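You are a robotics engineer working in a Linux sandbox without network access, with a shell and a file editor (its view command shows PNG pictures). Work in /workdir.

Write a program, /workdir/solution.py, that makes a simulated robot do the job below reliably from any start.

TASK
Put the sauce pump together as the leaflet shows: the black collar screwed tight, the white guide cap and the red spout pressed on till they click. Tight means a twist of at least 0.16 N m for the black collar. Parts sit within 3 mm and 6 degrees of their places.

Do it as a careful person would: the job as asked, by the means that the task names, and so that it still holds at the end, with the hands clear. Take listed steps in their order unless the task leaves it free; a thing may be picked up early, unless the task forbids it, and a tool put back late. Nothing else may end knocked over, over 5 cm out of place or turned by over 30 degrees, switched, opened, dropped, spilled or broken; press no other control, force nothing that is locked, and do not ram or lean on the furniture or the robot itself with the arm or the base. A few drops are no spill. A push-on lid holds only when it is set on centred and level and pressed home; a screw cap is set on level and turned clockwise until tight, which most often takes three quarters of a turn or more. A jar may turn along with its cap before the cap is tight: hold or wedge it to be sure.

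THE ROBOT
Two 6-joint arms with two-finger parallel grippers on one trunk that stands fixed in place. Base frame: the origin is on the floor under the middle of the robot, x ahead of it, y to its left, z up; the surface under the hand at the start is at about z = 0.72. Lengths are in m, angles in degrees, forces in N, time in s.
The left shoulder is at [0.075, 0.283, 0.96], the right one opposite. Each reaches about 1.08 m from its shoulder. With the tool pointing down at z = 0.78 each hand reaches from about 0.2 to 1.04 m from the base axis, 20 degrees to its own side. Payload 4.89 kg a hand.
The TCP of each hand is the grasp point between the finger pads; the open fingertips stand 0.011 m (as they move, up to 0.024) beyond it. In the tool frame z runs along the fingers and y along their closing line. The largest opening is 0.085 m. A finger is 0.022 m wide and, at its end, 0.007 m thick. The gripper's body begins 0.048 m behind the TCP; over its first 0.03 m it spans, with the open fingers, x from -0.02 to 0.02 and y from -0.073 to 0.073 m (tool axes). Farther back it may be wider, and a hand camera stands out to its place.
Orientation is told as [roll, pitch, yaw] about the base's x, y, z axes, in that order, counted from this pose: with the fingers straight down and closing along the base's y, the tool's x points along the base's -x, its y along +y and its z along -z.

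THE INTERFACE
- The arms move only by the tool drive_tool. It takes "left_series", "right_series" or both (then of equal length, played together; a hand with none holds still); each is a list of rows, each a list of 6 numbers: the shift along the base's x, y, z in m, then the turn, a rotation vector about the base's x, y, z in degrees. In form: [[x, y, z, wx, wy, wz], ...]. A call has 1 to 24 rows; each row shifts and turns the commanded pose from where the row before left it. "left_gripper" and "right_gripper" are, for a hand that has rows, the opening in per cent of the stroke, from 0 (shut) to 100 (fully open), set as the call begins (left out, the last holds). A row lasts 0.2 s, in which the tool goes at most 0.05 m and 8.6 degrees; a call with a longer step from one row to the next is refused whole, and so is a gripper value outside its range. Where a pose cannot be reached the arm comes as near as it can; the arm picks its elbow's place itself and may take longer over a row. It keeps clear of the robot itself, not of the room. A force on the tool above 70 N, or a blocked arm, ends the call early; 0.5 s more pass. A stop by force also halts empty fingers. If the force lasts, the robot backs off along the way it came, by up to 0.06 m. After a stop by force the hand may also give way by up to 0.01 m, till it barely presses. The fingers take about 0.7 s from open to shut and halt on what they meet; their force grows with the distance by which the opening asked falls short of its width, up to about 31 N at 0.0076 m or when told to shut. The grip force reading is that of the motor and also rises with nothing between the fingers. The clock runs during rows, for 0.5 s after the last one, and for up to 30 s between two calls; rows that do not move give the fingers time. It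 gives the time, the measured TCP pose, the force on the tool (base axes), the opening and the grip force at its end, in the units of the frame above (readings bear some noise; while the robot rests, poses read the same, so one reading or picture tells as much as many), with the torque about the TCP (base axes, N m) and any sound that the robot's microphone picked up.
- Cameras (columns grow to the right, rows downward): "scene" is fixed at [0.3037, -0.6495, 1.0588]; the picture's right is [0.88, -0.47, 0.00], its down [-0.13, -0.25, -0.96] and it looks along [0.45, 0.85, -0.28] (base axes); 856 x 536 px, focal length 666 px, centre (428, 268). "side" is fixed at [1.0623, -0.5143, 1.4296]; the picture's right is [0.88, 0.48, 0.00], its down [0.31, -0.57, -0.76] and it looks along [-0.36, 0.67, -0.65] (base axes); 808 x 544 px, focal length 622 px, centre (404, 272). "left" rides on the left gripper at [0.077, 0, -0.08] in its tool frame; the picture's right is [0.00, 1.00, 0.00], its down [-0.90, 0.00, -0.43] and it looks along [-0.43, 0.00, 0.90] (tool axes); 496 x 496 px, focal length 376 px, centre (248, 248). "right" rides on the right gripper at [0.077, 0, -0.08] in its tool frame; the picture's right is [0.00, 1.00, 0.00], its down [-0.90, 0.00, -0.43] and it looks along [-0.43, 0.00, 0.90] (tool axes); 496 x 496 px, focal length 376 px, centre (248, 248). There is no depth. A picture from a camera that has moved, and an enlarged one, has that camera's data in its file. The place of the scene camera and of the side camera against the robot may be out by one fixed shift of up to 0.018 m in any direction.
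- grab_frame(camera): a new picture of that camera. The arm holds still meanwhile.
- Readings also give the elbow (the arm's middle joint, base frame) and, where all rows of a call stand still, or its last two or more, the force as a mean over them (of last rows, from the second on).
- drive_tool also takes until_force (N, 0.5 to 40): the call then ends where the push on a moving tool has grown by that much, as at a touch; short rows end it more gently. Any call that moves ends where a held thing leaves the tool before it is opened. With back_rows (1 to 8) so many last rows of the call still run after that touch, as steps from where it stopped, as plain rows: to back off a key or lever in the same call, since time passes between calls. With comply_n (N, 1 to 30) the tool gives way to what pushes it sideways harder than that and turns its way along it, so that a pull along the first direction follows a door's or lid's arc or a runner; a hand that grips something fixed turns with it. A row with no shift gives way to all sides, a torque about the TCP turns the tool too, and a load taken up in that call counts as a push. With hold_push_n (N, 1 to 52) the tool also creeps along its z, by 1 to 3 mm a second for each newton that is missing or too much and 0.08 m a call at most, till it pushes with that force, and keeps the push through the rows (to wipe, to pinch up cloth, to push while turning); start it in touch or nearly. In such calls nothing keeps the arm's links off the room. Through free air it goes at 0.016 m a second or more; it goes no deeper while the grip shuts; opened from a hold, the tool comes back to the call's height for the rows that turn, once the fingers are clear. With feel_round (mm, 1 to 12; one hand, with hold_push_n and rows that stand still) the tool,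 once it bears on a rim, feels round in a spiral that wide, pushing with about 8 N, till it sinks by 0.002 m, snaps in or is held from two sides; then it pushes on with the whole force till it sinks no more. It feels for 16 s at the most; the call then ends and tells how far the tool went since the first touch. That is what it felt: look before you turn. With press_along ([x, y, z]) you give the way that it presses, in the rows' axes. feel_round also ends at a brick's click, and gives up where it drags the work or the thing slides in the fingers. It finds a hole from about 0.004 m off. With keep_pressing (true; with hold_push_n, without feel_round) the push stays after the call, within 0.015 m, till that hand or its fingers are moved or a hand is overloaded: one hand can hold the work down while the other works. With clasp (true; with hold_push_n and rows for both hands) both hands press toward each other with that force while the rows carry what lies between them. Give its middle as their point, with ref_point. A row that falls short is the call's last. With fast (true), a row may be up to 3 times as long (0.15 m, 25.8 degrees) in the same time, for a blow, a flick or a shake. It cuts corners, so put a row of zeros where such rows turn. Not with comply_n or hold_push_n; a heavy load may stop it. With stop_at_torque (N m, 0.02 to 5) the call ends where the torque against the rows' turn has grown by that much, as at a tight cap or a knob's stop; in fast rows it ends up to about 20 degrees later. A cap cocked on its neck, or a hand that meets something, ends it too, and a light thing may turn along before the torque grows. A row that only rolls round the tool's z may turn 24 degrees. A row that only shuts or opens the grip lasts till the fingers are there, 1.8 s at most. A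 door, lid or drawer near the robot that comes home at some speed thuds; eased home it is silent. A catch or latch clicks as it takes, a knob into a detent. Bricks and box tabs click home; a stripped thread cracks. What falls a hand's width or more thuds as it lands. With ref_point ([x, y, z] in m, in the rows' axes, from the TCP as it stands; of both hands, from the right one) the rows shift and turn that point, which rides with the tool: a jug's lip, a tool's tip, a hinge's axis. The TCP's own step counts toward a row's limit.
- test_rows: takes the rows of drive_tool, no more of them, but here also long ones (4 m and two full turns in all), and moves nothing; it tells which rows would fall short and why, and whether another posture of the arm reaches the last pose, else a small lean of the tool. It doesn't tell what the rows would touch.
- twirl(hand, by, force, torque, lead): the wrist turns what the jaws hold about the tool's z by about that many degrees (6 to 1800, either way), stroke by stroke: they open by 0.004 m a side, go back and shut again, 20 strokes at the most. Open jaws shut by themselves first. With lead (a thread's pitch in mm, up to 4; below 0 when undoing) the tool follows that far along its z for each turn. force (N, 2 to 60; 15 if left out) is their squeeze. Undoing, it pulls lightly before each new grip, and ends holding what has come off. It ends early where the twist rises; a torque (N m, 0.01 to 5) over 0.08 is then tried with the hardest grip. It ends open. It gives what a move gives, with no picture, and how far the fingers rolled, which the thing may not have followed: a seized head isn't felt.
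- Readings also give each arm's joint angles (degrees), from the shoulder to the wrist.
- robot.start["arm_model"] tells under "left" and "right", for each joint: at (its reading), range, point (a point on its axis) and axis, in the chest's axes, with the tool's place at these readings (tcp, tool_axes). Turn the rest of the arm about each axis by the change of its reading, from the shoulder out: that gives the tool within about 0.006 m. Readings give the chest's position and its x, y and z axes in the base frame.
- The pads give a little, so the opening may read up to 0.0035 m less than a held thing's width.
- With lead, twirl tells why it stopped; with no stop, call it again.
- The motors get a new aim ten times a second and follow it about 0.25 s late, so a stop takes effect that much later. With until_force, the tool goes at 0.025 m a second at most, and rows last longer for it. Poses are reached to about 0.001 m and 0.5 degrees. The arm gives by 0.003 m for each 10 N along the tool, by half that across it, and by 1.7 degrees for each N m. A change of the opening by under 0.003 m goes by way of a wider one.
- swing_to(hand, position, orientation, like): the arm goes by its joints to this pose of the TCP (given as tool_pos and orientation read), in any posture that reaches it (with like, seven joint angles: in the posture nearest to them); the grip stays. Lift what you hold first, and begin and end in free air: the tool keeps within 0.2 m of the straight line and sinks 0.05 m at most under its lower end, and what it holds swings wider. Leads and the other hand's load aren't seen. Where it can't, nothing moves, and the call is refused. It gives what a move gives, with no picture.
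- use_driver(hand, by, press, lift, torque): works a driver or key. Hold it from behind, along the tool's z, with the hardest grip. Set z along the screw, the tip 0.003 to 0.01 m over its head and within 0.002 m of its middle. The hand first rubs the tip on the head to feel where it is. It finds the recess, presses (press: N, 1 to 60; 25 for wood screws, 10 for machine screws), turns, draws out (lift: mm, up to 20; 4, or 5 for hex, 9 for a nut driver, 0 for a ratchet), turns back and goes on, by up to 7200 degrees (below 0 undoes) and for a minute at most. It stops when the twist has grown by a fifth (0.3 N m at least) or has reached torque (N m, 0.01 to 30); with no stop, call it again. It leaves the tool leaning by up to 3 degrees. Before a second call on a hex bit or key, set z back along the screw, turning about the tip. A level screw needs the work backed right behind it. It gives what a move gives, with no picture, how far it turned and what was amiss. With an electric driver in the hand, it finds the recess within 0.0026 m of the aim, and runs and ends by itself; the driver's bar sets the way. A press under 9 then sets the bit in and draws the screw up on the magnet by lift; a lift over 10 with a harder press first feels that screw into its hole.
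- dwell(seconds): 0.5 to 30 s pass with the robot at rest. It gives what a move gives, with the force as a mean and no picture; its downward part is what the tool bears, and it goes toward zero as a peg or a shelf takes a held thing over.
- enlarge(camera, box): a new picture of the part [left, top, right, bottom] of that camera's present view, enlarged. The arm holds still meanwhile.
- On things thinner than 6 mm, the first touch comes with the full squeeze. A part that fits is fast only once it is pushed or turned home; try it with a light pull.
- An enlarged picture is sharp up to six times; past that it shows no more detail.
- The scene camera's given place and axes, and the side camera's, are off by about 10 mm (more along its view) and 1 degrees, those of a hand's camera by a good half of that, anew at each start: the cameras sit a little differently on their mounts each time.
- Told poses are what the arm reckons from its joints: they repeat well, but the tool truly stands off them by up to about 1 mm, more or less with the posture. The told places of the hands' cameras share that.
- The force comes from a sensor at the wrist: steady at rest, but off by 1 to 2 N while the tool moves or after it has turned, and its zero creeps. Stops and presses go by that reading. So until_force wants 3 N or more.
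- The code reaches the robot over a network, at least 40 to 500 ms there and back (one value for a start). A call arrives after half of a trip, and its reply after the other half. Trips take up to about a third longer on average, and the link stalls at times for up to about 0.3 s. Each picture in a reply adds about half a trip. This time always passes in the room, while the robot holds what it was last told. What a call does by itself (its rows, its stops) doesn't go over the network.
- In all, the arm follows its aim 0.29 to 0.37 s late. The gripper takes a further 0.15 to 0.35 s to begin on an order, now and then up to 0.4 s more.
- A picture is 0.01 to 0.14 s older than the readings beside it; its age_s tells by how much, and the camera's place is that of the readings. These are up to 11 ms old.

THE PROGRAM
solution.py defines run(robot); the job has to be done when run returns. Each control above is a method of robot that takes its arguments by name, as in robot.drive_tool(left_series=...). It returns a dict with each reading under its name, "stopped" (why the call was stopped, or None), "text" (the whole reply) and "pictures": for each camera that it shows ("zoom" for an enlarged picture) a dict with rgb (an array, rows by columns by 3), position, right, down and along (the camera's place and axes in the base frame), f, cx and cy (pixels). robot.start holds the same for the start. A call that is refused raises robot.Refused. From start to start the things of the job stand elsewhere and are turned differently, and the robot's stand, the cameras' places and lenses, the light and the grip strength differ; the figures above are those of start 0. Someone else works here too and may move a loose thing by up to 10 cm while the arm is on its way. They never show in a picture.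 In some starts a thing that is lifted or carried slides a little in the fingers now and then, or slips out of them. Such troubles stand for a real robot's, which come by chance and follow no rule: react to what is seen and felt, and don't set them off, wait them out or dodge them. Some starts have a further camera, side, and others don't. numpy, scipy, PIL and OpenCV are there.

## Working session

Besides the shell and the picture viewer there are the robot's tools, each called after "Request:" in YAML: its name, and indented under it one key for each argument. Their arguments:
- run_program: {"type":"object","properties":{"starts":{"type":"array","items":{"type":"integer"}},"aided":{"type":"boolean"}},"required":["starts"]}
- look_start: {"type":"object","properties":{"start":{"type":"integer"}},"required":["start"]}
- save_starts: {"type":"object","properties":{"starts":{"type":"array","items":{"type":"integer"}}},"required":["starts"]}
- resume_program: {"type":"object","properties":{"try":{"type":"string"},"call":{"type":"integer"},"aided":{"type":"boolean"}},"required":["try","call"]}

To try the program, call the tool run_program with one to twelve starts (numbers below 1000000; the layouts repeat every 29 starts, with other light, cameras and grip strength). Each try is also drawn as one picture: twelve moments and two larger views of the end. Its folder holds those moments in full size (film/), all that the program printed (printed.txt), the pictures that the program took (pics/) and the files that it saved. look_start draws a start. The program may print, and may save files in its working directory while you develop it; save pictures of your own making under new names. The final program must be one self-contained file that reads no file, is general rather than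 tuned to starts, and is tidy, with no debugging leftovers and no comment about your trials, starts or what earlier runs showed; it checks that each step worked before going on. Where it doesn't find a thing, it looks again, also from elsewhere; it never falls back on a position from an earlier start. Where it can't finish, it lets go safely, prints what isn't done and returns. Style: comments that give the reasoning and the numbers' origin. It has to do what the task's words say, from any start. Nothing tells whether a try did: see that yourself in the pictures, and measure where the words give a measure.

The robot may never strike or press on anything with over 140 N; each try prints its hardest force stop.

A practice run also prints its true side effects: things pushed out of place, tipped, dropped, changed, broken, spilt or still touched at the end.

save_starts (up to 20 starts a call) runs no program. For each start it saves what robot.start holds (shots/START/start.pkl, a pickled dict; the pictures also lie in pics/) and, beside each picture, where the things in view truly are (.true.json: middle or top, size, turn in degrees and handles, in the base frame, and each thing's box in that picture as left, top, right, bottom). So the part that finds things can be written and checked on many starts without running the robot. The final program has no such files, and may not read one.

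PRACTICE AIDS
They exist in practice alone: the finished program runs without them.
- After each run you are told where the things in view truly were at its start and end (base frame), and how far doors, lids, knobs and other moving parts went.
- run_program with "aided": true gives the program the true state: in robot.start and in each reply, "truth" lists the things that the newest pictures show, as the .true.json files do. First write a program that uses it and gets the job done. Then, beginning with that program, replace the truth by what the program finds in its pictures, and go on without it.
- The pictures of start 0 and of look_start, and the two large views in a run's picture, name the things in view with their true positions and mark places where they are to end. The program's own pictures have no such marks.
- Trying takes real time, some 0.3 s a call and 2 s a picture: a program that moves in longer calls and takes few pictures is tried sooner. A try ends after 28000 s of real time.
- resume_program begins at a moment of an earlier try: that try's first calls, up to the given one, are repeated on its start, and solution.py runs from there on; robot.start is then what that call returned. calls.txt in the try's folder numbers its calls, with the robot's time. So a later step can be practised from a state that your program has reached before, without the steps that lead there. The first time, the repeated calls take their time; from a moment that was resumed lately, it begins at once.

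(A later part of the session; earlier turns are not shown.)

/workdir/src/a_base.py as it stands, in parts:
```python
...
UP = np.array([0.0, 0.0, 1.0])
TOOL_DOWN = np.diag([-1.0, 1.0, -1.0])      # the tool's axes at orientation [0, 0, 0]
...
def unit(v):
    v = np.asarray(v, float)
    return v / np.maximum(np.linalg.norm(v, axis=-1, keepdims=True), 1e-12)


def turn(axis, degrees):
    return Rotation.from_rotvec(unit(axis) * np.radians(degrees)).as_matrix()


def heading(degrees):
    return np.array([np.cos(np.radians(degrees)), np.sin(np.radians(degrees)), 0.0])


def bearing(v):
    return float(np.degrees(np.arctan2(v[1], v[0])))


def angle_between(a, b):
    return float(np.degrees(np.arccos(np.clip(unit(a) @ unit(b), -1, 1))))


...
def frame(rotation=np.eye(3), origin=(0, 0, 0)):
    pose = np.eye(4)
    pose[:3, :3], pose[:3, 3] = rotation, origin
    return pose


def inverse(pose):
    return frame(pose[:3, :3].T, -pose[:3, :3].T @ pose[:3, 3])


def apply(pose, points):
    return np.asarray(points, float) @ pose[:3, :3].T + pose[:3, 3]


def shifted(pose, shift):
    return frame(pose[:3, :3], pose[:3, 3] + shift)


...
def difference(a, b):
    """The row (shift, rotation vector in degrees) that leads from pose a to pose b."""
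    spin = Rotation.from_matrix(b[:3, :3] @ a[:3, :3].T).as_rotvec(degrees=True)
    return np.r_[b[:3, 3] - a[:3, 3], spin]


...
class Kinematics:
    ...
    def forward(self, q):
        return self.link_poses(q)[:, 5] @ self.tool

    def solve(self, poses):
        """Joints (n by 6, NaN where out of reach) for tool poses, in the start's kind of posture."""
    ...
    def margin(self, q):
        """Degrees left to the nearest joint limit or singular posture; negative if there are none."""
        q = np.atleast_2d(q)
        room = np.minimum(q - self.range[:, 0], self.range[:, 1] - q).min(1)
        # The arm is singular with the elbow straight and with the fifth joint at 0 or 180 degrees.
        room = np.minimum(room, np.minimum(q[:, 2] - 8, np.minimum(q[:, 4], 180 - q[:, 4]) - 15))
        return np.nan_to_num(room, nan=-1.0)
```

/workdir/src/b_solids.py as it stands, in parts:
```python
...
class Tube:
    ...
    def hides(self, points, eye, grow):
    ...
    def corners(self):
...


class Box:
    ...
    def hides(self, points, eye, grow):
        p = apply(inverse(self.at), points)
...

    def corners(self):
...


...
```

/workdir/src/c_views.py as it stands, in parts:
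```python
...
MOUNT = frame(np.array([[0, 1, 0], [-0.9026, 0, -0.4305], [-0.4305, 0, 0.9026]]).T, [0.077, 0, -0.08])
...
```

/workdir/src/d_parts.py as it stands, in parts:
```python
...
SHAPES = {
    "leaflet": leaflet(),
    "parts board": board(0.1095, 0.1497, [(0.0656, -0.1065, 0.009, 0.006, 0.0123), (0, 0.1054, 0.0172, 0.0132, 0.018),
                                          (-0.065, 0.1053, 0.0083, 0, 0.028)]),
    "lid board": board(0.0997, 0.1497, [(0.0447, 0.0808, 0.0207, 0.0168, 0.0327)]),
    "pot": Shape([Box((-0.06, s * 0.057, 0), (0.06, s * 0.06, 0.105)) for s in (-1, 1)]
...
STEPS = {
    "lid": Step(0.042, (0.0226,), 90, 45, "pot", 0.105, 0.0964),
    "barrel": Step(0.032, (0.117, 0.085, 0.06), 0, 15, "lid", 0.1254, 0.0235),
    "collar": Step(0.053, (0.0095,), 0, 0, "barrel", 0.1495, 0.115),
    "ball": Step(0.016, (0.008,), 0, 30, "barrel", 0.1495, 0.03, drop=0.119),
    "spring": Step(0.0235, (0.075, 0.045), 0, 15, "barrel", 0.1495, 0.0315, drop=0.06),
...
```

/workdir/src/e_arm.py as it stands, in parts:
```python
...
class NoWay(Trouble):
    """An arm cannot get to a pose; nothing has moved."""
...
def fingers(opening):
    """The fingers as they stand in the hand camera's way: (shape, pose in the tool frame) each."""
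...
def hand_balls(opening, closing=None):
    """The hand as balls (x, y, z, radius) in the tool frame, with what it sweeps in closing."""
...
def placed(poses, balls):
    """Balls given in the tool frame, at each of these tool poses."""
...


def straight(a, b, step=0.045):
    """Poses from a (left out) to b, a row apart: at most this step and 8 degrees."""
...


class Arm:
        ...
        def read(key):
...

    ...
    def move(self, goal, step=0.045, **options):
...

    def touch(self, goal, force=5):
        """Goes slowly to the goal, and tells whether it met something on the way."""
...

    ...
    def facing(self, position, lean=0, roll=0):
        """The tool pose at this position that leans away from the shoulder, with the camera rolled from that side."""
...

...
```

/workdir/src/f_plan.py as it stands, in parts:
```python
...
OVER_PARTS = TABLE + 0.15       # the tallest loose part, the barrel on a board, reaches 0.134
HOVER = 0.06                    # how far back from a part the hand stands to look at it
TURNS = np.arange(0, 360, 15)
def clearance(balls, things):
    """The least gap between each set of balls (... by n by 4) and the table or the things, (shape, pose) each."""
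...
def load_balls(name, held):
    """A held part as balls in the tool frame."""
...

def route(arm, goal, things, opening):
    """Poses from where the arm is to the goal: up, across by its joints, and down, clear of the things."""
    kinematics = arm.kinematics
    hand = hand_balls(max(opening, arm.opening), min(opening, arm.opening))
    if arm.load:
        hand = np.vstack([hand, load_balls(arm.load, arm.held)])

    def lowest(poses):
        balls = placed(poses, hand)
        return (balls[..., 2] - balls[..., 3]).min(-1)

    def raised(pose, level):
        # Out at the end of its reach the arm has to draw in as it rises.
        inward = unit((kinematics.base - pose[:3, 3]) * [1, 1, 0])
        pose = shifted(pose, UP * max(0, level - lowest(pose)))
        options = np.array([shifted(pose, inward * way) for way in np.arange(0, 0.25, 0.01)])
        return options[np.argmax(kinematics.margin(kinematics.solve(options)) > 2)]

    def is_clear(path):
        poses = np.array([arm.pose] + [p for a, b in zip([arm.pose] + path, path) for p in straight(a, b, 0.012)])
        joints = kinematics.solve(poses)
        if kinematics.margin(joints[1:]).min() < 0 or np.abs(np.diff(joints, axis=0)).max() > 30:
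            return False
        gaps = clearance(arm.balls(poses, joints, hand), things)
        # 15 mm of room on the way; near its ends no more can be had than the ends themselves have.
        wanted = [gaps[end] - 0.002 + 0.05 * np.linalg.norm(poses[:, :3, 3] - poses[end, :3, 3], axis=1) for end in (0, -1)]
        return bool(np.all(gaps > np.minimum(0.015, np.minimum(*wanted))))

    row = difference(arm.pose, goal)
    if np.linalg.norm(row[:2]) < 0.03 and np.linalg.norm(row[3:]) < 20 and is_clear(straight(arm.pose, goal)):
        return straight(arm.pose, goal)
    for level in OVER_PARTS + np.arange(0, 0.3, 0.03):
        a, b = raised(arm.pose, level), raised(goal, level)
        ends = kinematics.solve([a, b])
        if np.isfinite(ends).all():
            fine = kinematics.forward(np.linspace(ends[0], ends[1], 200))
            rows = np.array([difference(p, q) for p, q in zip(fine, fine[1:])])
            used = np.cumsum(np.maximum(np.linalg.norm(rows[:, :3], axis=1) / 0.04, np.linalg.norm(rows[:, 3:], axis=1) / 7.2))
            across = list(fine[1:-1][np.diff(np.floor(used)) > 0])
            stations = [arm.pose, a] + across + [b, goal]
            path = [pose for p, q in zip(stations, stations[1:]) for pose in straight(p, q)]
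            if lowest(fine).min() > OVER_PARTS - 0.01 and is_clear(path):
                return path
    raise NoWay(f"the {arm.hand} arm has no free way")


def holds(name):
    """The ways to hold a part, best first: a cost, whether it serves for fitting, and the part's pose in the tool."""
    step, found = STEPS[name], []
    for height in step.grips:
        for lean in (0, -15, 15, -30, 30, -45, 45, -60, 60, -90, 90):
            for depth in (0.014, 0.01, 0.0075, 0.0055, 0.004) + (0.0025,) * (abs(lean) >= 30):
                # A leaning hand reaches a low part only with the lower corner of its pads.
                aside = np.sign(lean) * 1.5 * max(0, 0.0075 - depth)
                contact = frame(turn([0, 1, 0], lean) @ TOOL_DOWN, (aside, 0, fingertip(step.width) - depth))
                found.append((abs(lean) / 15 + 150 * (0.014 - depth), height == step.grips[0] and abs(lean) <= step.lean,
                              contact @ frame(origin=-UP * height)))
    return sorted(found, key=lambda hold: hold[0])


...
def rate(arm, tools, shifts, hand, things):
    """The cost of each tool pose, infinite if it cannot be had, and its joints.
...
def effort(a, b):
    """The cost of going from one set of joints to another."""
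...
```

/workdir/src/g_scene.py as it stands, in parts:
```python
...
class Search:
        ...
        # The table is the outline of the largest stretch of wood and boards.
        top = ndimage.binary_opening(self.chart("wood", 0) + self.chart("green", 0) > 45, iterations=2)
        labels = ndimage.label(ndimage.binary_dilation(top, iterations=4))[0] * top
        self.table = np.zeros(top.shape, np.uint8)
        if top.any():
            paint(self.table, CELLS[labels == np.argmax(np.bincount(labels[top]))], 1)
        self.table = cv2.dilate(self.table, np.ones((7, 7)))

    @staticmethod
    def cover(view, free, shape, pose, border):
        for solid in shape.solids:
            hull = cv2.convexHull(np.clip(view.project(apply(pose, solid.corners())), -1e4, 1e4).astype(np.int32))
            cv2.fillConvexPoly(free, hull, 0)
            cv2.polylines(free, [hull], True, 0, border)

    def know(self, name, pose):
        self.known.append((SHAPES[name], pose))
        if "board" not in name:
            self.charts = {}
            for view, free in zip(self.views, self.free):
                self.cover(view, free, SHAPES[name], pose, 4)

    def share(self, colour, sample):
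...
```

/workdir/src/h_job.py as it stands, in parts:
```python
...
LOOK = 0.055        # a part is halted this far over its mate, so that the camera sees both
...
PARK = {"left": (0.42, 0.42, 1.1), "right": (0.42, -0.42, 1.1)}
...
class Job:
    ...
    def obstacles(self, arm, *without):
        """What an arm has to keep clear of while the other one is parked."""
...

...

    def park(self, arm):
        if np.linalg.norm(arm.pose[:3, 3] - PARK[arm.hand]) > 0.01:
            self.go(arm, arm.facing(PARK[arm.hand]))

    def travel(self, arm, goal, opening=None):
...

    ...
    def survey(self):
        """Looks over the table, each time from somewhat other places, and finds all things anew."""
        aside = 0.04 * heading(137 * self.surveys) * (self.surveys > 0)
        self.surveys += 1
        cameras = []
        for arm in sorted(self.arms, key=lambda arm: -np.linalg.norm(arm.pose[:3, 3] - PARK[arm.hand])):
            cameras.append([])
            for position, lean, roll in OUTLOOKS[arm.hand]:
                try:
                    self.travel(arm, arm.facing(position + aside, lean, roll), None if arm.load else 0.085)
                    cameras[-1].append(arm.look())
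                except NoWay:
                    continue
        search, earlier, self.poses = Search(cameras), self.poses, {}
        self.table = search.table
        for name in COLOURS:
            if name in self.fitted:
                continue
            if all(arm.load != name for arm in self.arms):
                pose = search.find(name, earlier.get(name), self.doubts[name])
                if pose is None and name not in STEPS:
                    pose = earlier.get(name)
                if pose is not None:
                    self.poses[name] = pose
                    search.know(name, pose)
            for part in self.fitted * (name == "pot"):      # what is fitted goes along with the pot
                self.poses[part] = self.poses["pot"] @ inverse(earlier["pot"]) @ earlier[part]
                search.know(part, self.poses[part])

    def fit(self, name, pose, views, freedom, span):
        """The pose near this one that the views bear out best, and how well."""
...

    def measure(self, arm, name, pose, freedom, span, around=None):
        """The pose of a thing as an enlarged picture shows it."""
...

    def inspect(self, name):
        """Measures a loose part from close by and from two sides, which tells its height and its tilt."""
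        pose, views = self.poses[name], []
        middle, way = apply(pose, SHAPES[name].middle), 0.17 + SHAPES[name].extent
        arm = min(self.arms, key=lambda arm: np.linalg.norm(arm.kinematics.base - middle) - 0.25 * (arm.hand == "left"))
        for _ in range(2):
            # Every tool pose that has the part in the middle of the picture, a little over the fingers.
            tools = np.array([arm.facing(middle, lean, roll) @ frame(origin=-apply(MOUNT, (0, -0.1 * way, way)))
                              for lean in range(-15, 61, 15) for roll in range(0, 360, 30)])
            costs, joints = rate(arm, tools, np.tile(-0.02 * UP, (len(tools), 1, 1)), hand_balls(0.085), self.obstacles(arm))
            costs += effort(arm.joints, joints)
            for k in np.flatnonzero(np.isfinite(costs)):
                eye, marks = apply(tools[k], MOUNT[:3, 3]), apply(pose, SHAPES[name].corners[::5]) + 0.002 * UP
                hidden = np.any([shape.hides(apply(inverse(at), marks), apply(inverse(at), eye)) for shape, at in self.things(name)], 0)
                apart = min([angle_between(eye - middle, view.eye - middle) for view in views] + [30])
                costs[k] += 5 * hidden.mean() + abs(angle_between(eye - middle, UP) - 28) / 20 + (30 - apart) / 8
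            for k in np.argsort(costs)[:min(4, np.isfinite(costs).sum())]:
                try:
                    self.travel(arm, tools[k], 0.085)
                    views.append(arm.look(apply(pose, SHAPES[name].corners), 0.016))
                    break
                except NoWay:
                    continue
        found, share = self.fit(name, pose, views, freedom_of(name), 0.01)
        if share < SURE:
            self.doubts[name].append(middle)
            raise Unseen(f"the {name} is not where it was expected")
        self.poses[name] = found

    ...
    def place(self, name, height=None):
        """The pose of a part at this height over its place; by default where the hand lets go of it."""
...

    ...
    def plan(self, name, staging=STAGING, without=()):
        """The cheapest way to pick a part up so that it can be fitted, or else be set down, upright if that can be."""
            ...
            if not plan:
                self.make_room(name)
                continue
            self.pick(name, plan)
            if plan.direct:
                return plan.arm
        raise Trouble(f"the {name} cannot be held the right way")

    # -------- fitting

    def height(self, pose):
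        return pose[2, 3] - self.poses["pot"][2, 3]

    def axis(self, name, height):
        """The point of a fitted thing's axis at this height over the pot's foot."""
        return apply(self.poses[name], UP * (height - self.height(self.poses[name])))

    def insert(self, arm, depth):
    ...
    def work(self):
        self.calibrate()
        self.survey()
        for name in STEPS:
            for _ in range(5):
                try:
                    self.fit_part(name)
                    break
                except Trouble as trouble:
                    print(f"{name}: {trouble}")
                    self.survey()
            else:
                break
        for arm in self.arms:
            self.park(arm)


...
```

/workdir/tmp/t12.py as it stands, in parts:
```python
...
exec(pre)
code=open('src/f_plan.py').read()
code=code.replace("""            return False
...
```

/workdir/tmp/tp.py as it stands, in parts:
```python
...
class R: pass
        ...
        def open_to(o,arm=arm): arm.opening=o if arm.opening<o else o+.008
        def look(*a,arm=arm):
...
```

```bash
cd /workdir && python3 - <<'E'
p='src/f_plan.py';s=open(p).read()
old=s[s.index("def route("):s.index("def holds(")]
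new='''def route(arm, goal, things, opening):
    """Poses from where the arm is to the goal: up, across by its joints, and down, clear of the things."""
    kinematics = arm.kinematics
    hand = hand_balls(max(opening, arm.opening), min(opening, arm.opening))
    if arm.load:
        hand = np.vstack([hand, load_balls(arm.load, arm.held)])

    def lowest(poses):
        balls = placed(poses, hand)
        return (balls[..., 2] - balls[..., 3]).min(-1)

    def gaps_along(stations):
        """The clearance every 12 mm of the way; none at all if the arm cannot go it."""
        poses = np.array(stations[:1] + [pose for a, b in zip(stations, stations[1:]) for pose in straight(a, b, 0.012)])
        joints = kinematics.solve(poses)
        if kinematics.margin(joints[1:]).min() < 0 or np.abs(np.diff(joints, axis=0)).max() > 30:
            return np.array([0, -np.inf])
        return clearance(arm.balls(poses, np.nan_to_num(joints), hand), things)

    def raised(pose, level):
        """The end of the roomiest way up to this level: it slants near tall things and at the end of the reach."""
        rise, best = max(0.001, level - lowest(pose)), (np.inf, None)
        for slant, angle in [(0, 0)] + [(slant, angle) for slant in (0.2, 0.5, 1) for angle in range(0, 360, 45)]:
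            if best[0] > slant / 5:
                end = shifted(pose, rise * (UP + slant * heading(angle)))
                gaps = gaps_along([pose, end])
                cost = slant / 5 + np.sum((np.maximum(ROOM - gaps[1:], 0) / ROOM) ** 2)
                if gaps.min() > min(gaps[0] - 0.0015, 0.003) and gaps[-1] > ROOM and cost < best[0]:
                    best = cost, end
        return best[1]

    gaps = gaps_along([arm.pose, goal])
    if np.linalg.norm(difference(arm.pose, goal)[:3]) < 0.15 and gaps.min() > min(gaps[0] - 0.002, gaps[-1] - 0.002, ROOM):
        return straight(arm.pose, goal)
    for level in OVER_PARTS + np.arange(0, 0.3, 0.03):
        a, b = raised(arm.pose, level), raised(goal, level)
        if a is not None and b is not None:
            fine = kinematics.forward(np.linspace(*kinematics.solve([a, b]), 200))
            rows = np.array([difference(p, q) for p, q in zip(fine, fine[1:])])
            used = np.cumsum(np.maximum(np.linalg.norm(rows[:, :3], axis=1) / 0.04, np.linalg.norm(rows[:, 3:], axis=1) / 7.2))
            across = [a] + list(fine[1:-1][np.diff(np.floor(used)) > 0]) + [b]
            if lowest(fine).min() > OVER_PARTS - 0.01 and gaps_along(across).min() > ROOM:
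                stations = [arm.pose] + across + [goal]
                return [pose for p, q in zip(stations, stations[1:]) for pose in straight(p, q)]
    raise NoWay(f"the {arm.hand} arm has no free way")


'''
s=s.replace(old,new)
s=s.replace("HOVER = 0.06 ","ROOM = 0.015                    # how far the arm keeps from things in passing\nHOVER = 0.06 ")
open(p,'w').write(s)

p='src/h_job.py';s=open(p).read()
old=s[s.index("    def inspect("):s.index("        found, share = self.fit(name, pose, views")]
new='''    def close_looks(self, name, views):
        """Arms and tool poses for a close look at a part, best first: unhindered, and unlike the views so far."""
        middle, way = apply(self.poses[name], SHAPES[name].middle), 0.17 + SHAPES[name].extent
        marks, looks = apply(self.poses[name], SHAPES[name].corners[::5]) + 0.002 * UP, []
        for arm in self.arms:
            # The part is to show near the middle of the picture, a little over the fingers.
            tools = np.array([arm.facing(middle, lean, roll) @ frame(origin=-apply(MOUNT, (0, -0.1 * way, way)))
                              for lean in range(-15, 61, 15) for roll in range(0, 360, 30)])
            costs, joints = rate(arm, tools, np.tile(-0.02 * UP, (len(tools), 1, 1)), hand_balls(0.085), self.obstacles(arm))
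            costs += effort(arm.joints, joints) + 0.3 * (arm.hand == "right") + 2 * (bool(views) and self.is_parked(arm))
            for cost, tool in zip(costs[np.isfinite(costs)], tools[np.isfinite(costs)]):
                eye = apply(tool, MOUNT[:3, 3])
                hidden = np.any([shape.hides(apply(inverse(at), marks), apply(inverse(at), eye)) for shape, at in self.things(name)], 0)
                apart = min([angle_between(eye - middle, view.eye - middle) for view in views] + [30])
                looks.append((cost + 5 * hidden.mean() + abs(angle_between(eye - middle, UP) - 28) / 20 - apart / 8, arm, tool))
        return [look[1:] for look in sorted(looks, key=lambda look: look[0])]

    def inspect(self, name):
        """Measures a loose part from close by and from two sides, which tells its height and its tilt."""
        pose, views = self.poses[name], []
        for _ in range(2):
            for arm, tool in self.close_looks(name, views)[:5]:
                try:
                    self.travel(arm, tool, 0.085)
                    views.append(arm.look(apply(pose, SHAPES[name].corners), 0.016))
                    break
                except NoWay:
                    continue
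'''
s=s.replace(old,new).replace("self.doubts[name].append(middle)","self.doubts[name].append(apply(pose, SHAPES[name].middle))")
s=s.replace('''    def park(self, arm):
        if np.linalg.norm(arm.pose[:3, 3] - PARK[arm.hand]) > 0.01:
''','''    @staticmethod
    def is_parked(arm):
        return np.linalg.norm(arm.pose[:3, 3] - PARK[arm.hand]) < 0.01

    def park(self, arm):
        if not self.is_parked(arm):
''').replace("sorted(self.arms, key=lambda arm: -np.linalg.norm(arm.pose[:3, 3] - PARK[arm.hand]))","sorted(self.arms, key=self.is_parked)")

s=s.replace('''    # -------- fitting
''','''    def hindrances(self):
        """For how many parts the pot stands badly: too far for a hand to come from straight above, or in their way."""
        collar = self.place("collar", STEPS["collar"].entry + LOOK + 0.03)[:3, 3]
        count = int(all(arm.kinematics.margin(arm.kinematics.solve(arm.facing(collar)))[0] < 6 for arm in self.arms))
        for name in STEPS:
            if name in self.poses and np.linalg.norm(self.poses[name][:3, 3] - self.poses["pot"][:3, 3]) < 0.22:
                others = [other for other in STEPS if other != name]
                count += not self.plan(name, 0, others) and bool(self.plan(name, 0, others + ["pot"]))
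        return count

    def draw_pot_near(self):
        """If the pot stands badly, draws it by one of its walls a little way to where it stands better."""
        pot, arm, least, best = self.poses["pot"], self.arms[0], self.hindrances(), None
        inward = bearing(arm.kinematics.base - pot[:3, 3])
        outline, things = placed(pot, load_balls("pot", np.eye(4))) + (0, 0, 0.004, 0), self.things("pot")
        # Less than 5 cm, so that it is still in its place.
        for shift in [way * heading(inward + angle) for way in (0.042, 0.028) for angle in (0, 25, -25, 50, -50, 80, -80)]:
            if least and all(clearance(outline + np.r_[shift * share, 0], things) > 0.003 for share in (0.5, 1)):
                self.poses["pot"] = shifted(pot, shift)
                count = self.hindrances()
                if count < least:
                    least, best = count, shift
        self.poses["pot"] = pot
        if best is None:
            return
        tools = np.array([pot @ frame(turn(UP, side)) @ frame(origin=(along, 0.0585, 0.108))
                          @ frame(turn([0, 1, 0], lean) @ turn(UP, flip) @ TOOL_DOWN)
                          for side in range(0, 360, 90) for along in (0, -0.02, 0.02) for lean in (0, -15, 15) for flip in (0, 180)])
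        ways = np.tile([0.02 * UP, HOVER * UP, best, best + HOVER * UP], (len(tools), 1, 1))
        costs, joints = rate(arm, tools, ways, hand_balls(0.025, 0.003), self.obstacles(arm, "pot"))
        # A pull through the pot's middle does not turn it.
        costs += effort(arm.joints, joints) + 50 * np.abs(np.cross(tools[:, :3, 3] - pot[:3, 3], unit(best))[:, 2])
        if np.isfinite(costs).any():
            self.drag(arm, tools[np.argmin(costs)], best)

    def drag(self, arm, tool, shift):
        wall = inverse(self.poses["pot"]) @ tool
        self.travel(arm, shifted(tool, UP * 0.1), 0.025)
        self.poses["pot"] = self.measure(arm, "pot", self.poses["pot"], [0.003, 0.003, 0.0005, 0.1, 0.1, 2], 0.005)
        tool = self.poses["pot"] @ wall
        arm.move(shifted(tool, UP * 0.03))
        if not arm.touch(tool):
            arm.open_to(0)
            arm.move(shifted(tool, shift), 0.004)
            arm.open_to(0.025)
            self.poses["pot"] = arm.pose @ inverse(wall)
        arm.move(shifted(arm.pose, UP * 0.1), 0.02)
        self.poses["pot"] = self.measure(arm, "pot", self.poses["pot"], [0.005, 0.005, 0.0005, 0.1, 0.1, 5], 0.012)

    # -------- fitting
''')
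s=s.replace('''        self.survey()
        for name in STEPS:''','''        self.survey()
        self.draw_pot_near()
        for name in STEPS:''')
open(p,'w').write(s)
E
export OMP_NUM_THREADS=1 OPENBLAS_NUM_THREADS=1; python3 tmp/tp.py 0 1 2 3 4 5 6 7 8 9 > tmp/o0.txt 2>&1 & python3 tmp/tp.py 10 11 12 13 14 15 16 17 18 19 > tmp/o1.txt 2>&1; wait; cat tmp/o0.txt tmp/o1.txt
```

```text
0 lid:l0/1 barr:l0/1 coll:r0/4 l0/1 ball:r15/3 spri:l0/1 pist:l0/0 cap:l0/2 ring:r15/5 cup:l0/1 spou:l0/2  1153 17s
1 lid:l0/1 barr:l30/5 l15/2 coll:l15/6 l0/1 ball:l0/2 spri:l0/1 pist:l0/1 cap:l0/2 ring:l0/2 cup:l15/2 spou:l0/2  894 22s
2 lid:l0/1 barr:l30/6 l0/1 coll:l0/1 ball:l15/5 spri:r90/11 l0/0 pist:l0/0 cap:l0/2 ring:l0/2 cup:l0/1 spou:l0/1  1059 23s
3 lid:l0/1 barr:l0/1 coll:r45/8 l0/1 ball:l0/1 spri:l15/2 pist:l0/0 cap:r0/5 l0/2 ring:l0/2 cup:l0/0 spou:l0/1  1150 22s
4 DRAG[-39.  16.] lid:l0/1 barr:l0/1 coll:l0/1 ball:l0/2 spri:l0/0 pist:r15/2 cap:r15/3 ring:l0/1 cup:r45/4 spou:l0/1  1063 18s
5 lid:l0/1 barr:l30/6 l0/1 coll:l0/1 ball:l0/2 spri:l0/0 pist:l0/0 cap:l0/2 ring:l0/2 cup:l0/1 spou:l15/4  904 19s
6 lid:l0/1 barr:l30/5 l0/1 coll:l0/1 ball:l0/2 spri:l0/0 pist:l0/0 cap:l0/2 ring:l0/1 cup:l0/0 spou:l0/1  830 14s
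7 lid:l0/1 barr:l30/6 l0/1 coll:l0/1 ball:l0/2 spri:l0/0 pist:l0/0 cap:r15/3 ring:r15/3 cup:l30/3 spou:l0/2  985 15s
8 lid:l0/1 barr:l0/1 coll:l0/1 ball:l0/1 spri:l0/2 pist:l15/1 cap:l15/3 ring:l0/2 cup:l0/0 spou:r0/4 l0/1  980 15s
9 DRAG[-38.  18.] lid:l0/1 barr:l15/2 coll:l0/1 ball:l0/2 spri:r15/2 pist:l15/1 cap:l15/3 ring:l0/3 cup:l45/4 spou:r15/3  940 19s
10 lid:l0/2 barr:l0/1 coll:l0/1 ball:l0/1 spri:l0/0 pist:l15/1 cap:l0/2 ring:l0/2 cup:l45/4 spou:l0/1  837 19s
11 lid:l0/1 barr:l15/2 coll:l0/1 ball:l0/2 spri:r0/3 l15/2 pist:l15/1 cap:r0/5 l15/3 ring:r15/6 l15/3 cup:l0/0 spou:l15/2  1237 23s
12 lid:l15/2 barr:l15/3 coll:l0/1 ball:l0/2 spri:l0/0 pist:l0/0 cap:l0/2 ring:l0/2 cup:l0/0 spou:l0/1  856 15s
13 lid:l0/1 barr:l15/3 coll:l0/1 ball:l0/2 spri:l0/0 pist:l0/0 cap:r30/7 l0/2 ring:l0/1 cup:l0/0 spou:l15/3  992 25s
14 lid:l0/1 barr:l0/1 coll:l0/1 ball:l0/2 spri:r90/11 l0/0 pist:l90/19 l90/19 l0/0 cap:l0/2 ring:l0/2 cup:l0/2 spou:l0/1  1116 32s
15 lid:l0/1 barr:l15/4 coll:r0/1 ball:l0/2 spri:l0/0 pist:l0/0 cap:l0/2 ring:l0/2 cup:l0/0 spou:l0/2  874 13s
16 lid:l0/2 barr:l0/1 coll:l0/1 ball:l15/3 spri:l0/1 pist:l0/0 cap:l0/2 ring:l0/2 cup:l45/7 l0/2 spou:l0/1  873 19s
17 lid:l0/1 barr:l15/4 coll:r0/4 l0/1 ball:l0/2 spri:l0/0 pist:l0/0 cap:l15/3 ring:l0/1 cup:l0/1 spou:l0/2  964 14s
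18 lid:l0/1 barr:l45/7 l0/1 coll:l0/1 ball:l0/1 spri:l0/0 pist:l0/0 cap:l0/2 ring:l15/3 cup:l15/2 spou:l0/1  884 15s
19 lid:l0/1 barr:l15/2 coll:l0/1 ball:l0/1 spri:l0/0 pist:l0/0 cap:l0/2 ring:r15/3 cup:r0/1 spou:r0/2  1009 15s
```

```bash
cd /workdir; wc -l src/*.py tmp/*.py; cat src/a_base.py src/b_solids.py
```

```text
   161 src/a_base.py
   118 src/b_solids.py
   207 src/c_views.py
    98 src/d_parts.py
   167 src/e_arm.py
   136 src/f_plan.py
   211 src/g_scene.py
   482 src/h_job.py
    44 tmp/ba.py
     7 tmp/build.py
    23 tmp/c1.py
    17 tmp/c2.py
     6 tmp/c3.py
    42 tmp/collect.py
    19 tmp/cov.py
    53 tmp/dev.py
    43 tmp/devkit.py
   106 tmp/exp1.py
    24 tmp/exp2.py
    20 tmp/exp3.py
    19 tmp/mont.py
    21 tmp/r1.py
    24 tmp/t1.py
    11 tmp/t10.py
    21 tmp/t11.py
    10 tmp/t12.py
    31 tmp/t2.py
     9 tmp/t3.py
     6 tmp/t4.py
    44 tmp/t5.py
    21 tmp/t6.py
    27 tmp/t7.py
    16 tmp/t8.py
    15 tmp/t9.py
    12 tmp/tk.py
    55 tmp/tp.py
    15 tmp/v1.py
     4 tmp/v2.py
    13 tmp/v3.py
    10 tmp/v4.py
  2368 total
from typing import NamedTuple

import cv2
import numpy as np
from scipy import ndimage
from scipy.spatial.transform import Rotation

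UP = np.array([0.0, 0.0, 1.0])
TOOL_DOWN = np.diag([-1.0, 1.0, -1.0])      # the tool's axes at orientation [0, 0, 0]


# ---------------------------------------------------------------- geometry

def unit(v):
    v = np.asarray(v, float)
    return v / np.maximum(np.linalg.norm(v, axis=-1, keepdims=True), 1e-12)


def turn(axis, degrees):
    return Rotation.from_rotvec(unit(axis) * np.radians(degrees)).as_matrix()


def heading(degrees):
    return np.array([np.cos(np.radians(degrees)), np.sin(np.radians(degrees)), 0.0])


def bearing(v):
    return float(np.degrees(np.arctan2(v[1], v[0])))


def angle_between(a, b):
    return float(np.degrees(np.arccos(np.clip(unit(a) @ unit(b), -1, 1))))


def wrap(degrees, period=360.0):
    return (degrees + period / 2) % period - period / 2


def align(a, b):
    """The least rotation that takes direction a to direction b."""
    axis = np.cross(a, b)
    if np.linalg.norm(axis) < 1e-9:
        axis = np.cross(a, [1.0, 0.01, 0.0])
    return turn(axis, angle_between(a, b))


def frame(rotation=np.eye(3), origin=(0, 0, 0)):
    pose = np.eye(4)
    pose[:3, :3], pose[:3, 3] = rotation, origin
    return pose


def inverse(pose):
    return frame(pose[:3, :3].T, -pose[:3, :3].T @ pose[:3, 3])


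def apply(pose, points):
    return np.asarray(points, float) @ pose[:3, :3].T + pose[:3, 3]


def shifted(pose, shift):
    return frame(pose[:3, :3], pose[:3, 3] + shift)


def nudged(pose, step):
    """The pose shifted by step[:3] and turned by step[3:] (radians), both in its own axes."""
    return pose @ frame(Rotation.from_rotvec(step[3:]).as_matrix(), step[:3])


def difference(a, b):
    """The row (shift, rotation vector in degrees) that leads from pose a to pose b."""
    spin = Rotation.from_matrix(b[:3, :3] @ a[:3, :3].T).as_rotvec(degrees=True)
    return np.r_[b[:3, 3] - a[:3, 3], spin]


# ---------------------------------------------------------------- the arms

class Kinematics:
    """Forward and inverse kinematics of one arm, from robot.start["arm_model"]."""

    JOINTS = [0, 1, 3, 4, 5, 6]             # the third of the seven readings is a dummy

    def __init__(self, start, hand):
        model = start["arm_model"][hand]
        chest = frame(np.array(start["chest axes"]).T, start["chest position"])
        self.home = np.array(model["at"])[self.JOINTS]
        self.range = np.array(model["range"])[self.JOINTS]
        self.points = apply(chest, model["point"])[self.JOINTS]
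        self.axes = unit(np.array(model["axis"]) @ chest[:3, :3].T)[self.JOINTS]
        self.tool = chest @ frame(Rotation.from_matrix(np.array(model["tool_axes"]).T).as_matrix(),
                                  model["tcp"])
        p, a = self.points, self.axes
        self.base = p[0]
        wrist = p[5] + a[5] * ((p[4] - p[5]) @ a[5])        # where the last two axes cross
        self.hand_length = np.linalg.norm(wrist - self.tool[:3, 3])
        self.wrist_length = (wrist - p[4]) @ a[4]
        self.offset = (wrist - self.base) @ a[1]
        self.links = [self._in_plane(p[2] - p[1], a[1]), self._in_plane(p[3] - p[2], a[1])]

    @staticmethod
    def _in_plane(v, normal):
        return v - normal * (v @ normal)

    @staticmethod
    def _angle(a, b, axis):
        """Signed angles in degrees from a to b about axis (all broadcast)."""
        along = np.sum(a * axis, -1) * np.sum(b * axis, -1)
        return np.degrees(np.arctan2(np.sum(np.cross(a, b) * axis, -1), np.sum(a * b, -1) - along))

    def link_poses(self, q):
        """How each link has moved from the start, for joint sets q (n by 6): n by 6 by 4 by 4."""
        q = np.atleast_2d(q)
        moved, out = np.tile(np.eye(4), (len(q), 1, 1)), []
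        for j in range(6):
            step = np.tile(np.eye(4), (len(q), 1, 1))
            step[:, :3, :3] = Rotation.from_rotvec(
                np.radians(q[:, j] - self.home[j])[:, None] * self.axes[j]).as_matrix()
            step[:, :3, 3] = self.points[j] - step[:, :3, :3] @ self.points[j]
            moved = moved @ step
            out.append(moved)
        return np.stack(out, 1)

    def forward(self, q):
        return self.link_poses(q)[:, 5] @ self.tool

    def solve(self, poses):
        """Joints (n by 6, NaN where out of reach) for tool poses, in the start's kind of posture."""
        poses = np.asarray(poses).reshape(-1, 4, 4)
        a, z = self.axes, poses[:, :3, 2]
        wrist = poses[:, :3, 3] - self.hand_length * z
        reach = wrist - self.base
        with np.errstate(invalid="ignore"):
            azimuth = (np.arctan2(reach[:, 1], reach[:, 0])
                       - np.arcsin(self.offset / np.hypot(reach[:, 0], reach[:, 1])))
            out = np.stack([np.cos(azimuth), np.sin(azimuth), 0 * azimuth], 1)
            side = np.cross(UP, out)
            axis5 = unit(np.cross(z, side)) * np.sign(np.cross(self.tool[:3, 2], a[1]) @ a[4])
            span = wrist - self.wrist_length * axis5 - self.base
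            r, h = np.sum(span * out, 1), span[:, 2]
            upper, fore = (np.linalg.norm(link) for link in self.links)
            bend = np.arccos((r * r + h * h - upper ** 2 - fore ** 2) / (2 * upper * fore))
            lean = np.arctan2(r, h) - np.arctan2(fore * np.sin(bend), upper + fore * np.cos(bend))
        change = np.zeros((len(poses), 6))
        change[:, 0] = self._angle(a[1], side, a[0])
        change[:, 1] = np.degrees(lean) - self._angle(UP, self.links[0], a[1])
        change[:, 2] = np.degrees(bend) - self._angle(self.links[0], self.links[1], a[1])
        pitch = self._angle(UP, axis5, side) - self._angle(UP, a[4], a[1])
        change[:, 3] = (pitch - change[:, 1] - change[:, 2]) * np.sign(a[3] @ a[1])
        change[:, 4] = self._angle(side, z, axis5) - self._angle(a[1], self.tool[:3, 2], a[4])
        change[:, 5] = ((self._angle(axis5, poses[:, :3, 0], z) - self._angle(a[4], self.tool[:3, 0], self.tool[:3, 2]))
                        * np.sign(a[5] @ self.tool[:3, 2]))
        middle = self.range.mean(1)
        return middle + wrap(self.home + change - middle)

    def margin(self, q):
        """Degrees left to the nearest joint limit or singular posture; negative if there are none."""
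        q = np.atleast_2d(q)
        room = np.minimum(q - self.range[:, 0], self.range[:, 1] - q).min(1)
        # The arm is singular with the elbow straight and with the fifth joint at 0 or 180 degrees.
        room = np.minimum(room, np.minimum(q[:, 2] - 8, np.minimum(q[:, 4], 180 - q[:, 4]) - 15))
        return np.nan_to_num(room, nan=-1.0)


# ---------------------------------------------------------------- shapes

class Tube:
    """A tube or cylinder about the z axis of its own frame."""

    def __init__(self, radius, z0, z1, bore=0.0, at=np.eye(4)):
        self.radius, self.z0, self.z1, self.bore, self.at = radius, z0, z1, bore, at
        self.middle = apply(at, [0, 0, (z0 + z1) / 2])
        self.extent = np.hypot(radius, (z1 - z0) / 2)

    def distance(self, points):
        p = apply(inverse(self.at), points)
        r = np.hypot(p[..., 0], p[..., 1])
        across = np.maximum(r - self.radius, self.bore - r) if self.bore else r - self.radius
        along = np.maximum(self.z0 - p[..., 2], p[..., 2] - self.z1)
        return np.hypot(np.maximum(across, 0), np.maximum(along, 0)) + np.minimum(np.maximum(across, along), 0)

    def hides(self, points, eye, grow):
        p = apply(inverse(self.at), points)
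        ray = apply(inverse(self.at), eye) - p + 1e-12
        t = np.sort([(self.z0 - grow - p[:, 2]) / ray[:, 2], (self.z1 + grow - p[:, 2]) / ray[:, 2]], 0)
        t0, t1 = np.maximum(t[0], 0), np.minimum(t[1], 1)
        nearest = np.clip(-np.sum(p[:, :2] * ray[:, :2], 1) / np.sum(ray[:, :2] ** 2, 1), t0, t1)
        r0, r1, least = (np.linalg.norm(p[:, :2] + s[:, None] * ray[:, :2], axis=1) for s in (t0, t1, nearest))
        return (t0 < t1) & (least < self.radius + grow) & (np.maximum(r0, r1) > (self.bore - grow) * (self.bore > 0))

    def corners(self):
        return apply(self.at, np.vstack([circle(self.radius, z, 24)[0] for z in (self.z0, self.z1)]))


class Box:
    """A box between two corners in its own frame."""

    def __init__(self, low, high, at=np.eye(4)):
        self.half = np.abs(np.subtract(high, low)) / 2
        self.at = at @ frame(origin=np.add(low, high) / 2)
        self.middle, self.extent = self.at[:3, 3], np.linalg.norm(self.half)

    def distance(self, points):
        d = np.abs(apply(inverse(self.at), points)) - self.half
        return np.linalg.norm(np.maximum(d, 0), axis=-1) + np.minimum(d.max(-1), 0)

    def hides(self, points, eye, grow):
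        p = apply(inverse(self.at), points)
        ray = apply(inverse(self.at), eye) - p + 1e-12
        t = np.sort([(-self.half - grow - p) / ray, (self.half + grow - p) / ray], 0)
        return np.maximum(t[0].max(1), 0) < np.minimum(t[1].min(1), 1)

    def corners(self):
        return apply(self.at, (np.indices((2, 2, 2)).reshape(3, 8).T * 2 - 1) * self.half)


def circle(radius, z, count, centre=(0, 0)):
    """Points and tangents of a level circle."""
    a = (np.arange(count) + 0.5) * 2 * np.pi / count
    return (np.c_[centre[0] + radius * np.cos(a), centre[1] + radius * np.sin(a), np.full(count, z)],
            np.c_[-np.sin(a), np.cos(a), np.zeros(count)])


def segment(a, b, count):
    a, b = np.asarray(a, float), np.asarray(b, float)
    return a + np.outer((np.arange(count) + 0.5) / count, b - a), np.tile(unit(b - a), (count, 1))


def rectangle(x0, x1, y0, y1, z):
    corners = [(x0, y0, z), (x1, y0, z), (x1, y1, z), (x0, y1, z)]
    return list(zip(corners, corners[1:] + corners[:1]))


class Shape:
    """A rigid thing: solids that take up room, and the edges that a camera sees of it.

    circles are (radius, z) or (radius, z, centre); lines are (a, b); rods are (a, b, radius) and
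    show as two outlines."""

    def __init__(self, solids, circles=(), lines=(), rods=()):
        self.solids, self.circles, self.lines, self.rods = solids, circles, lines, rods
        corners = np.vstack([s.corners() for s in solids])
        self.corners = corners
        self.middle = (corners.min(0) + corners.max(0)) / 2
        self.extent = np.linalg.norm(corners - self.middle, axis=1).max()

    def distance(self, points):
        return np.min([s.distance(points) for s in self.solids], 0)

    def hides(self, points, eye, grow=0.0):
        return np.any([s.hides(points, eye, grow) for s in self.solids], 0)

    def edges(self, eye, pitch):
        """Points and tangents, about pitch apart, of the edges that can be seen from eye."""
        def count(length):
            return int(np.ceil(length / pitch))

        found = [circle(c[0], c[1], max(12, count(2 * np.pi * c[0])), *c[2:]) for c in self.circles]
        found += [segment(a, b, count(np.linalg.norm(np.subtract(a, b)))) for a, b in self.lines]
        for a, b, radius in self.rods:
            axis = unit(np.subtract(b, a))
            out = eye - a - axis * ((eye - a) @ axis)
            sine = radius / np.linalg.norm(out)
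            for side in (-1, 1) if sine < 0.9 else ():
                shift = radius * (sine * unit(out) + side * np.sqrt(1 - sine ** 2) * np.cross(axis, unit(out)))
                found.append(segment(a + shift, b + shift, count(np.linalg.norm(np.subtract(a, b)))))
        points, tangents = (np.vstack(part) for part in zip(*found))
        seen = ~self.hides(points, eye, -0.0003)
        return points[seen], tangents[seen]


class Ball(Shape):
    def __init__(self, radius):
        super().__init__([Tube(0.94 * radius, 0.06 * radius, 1.94 * radius)])
        self.radius = radius

    def edges(self, eye, pitch):
        points, tangents = circle(self.radius, 0, max(16, int(2 * np.pi * self.radius / pitch)))
        facing = align(UP, eye - self.middle).T
        return points @ facing + self.middle, tangents @ facing
```

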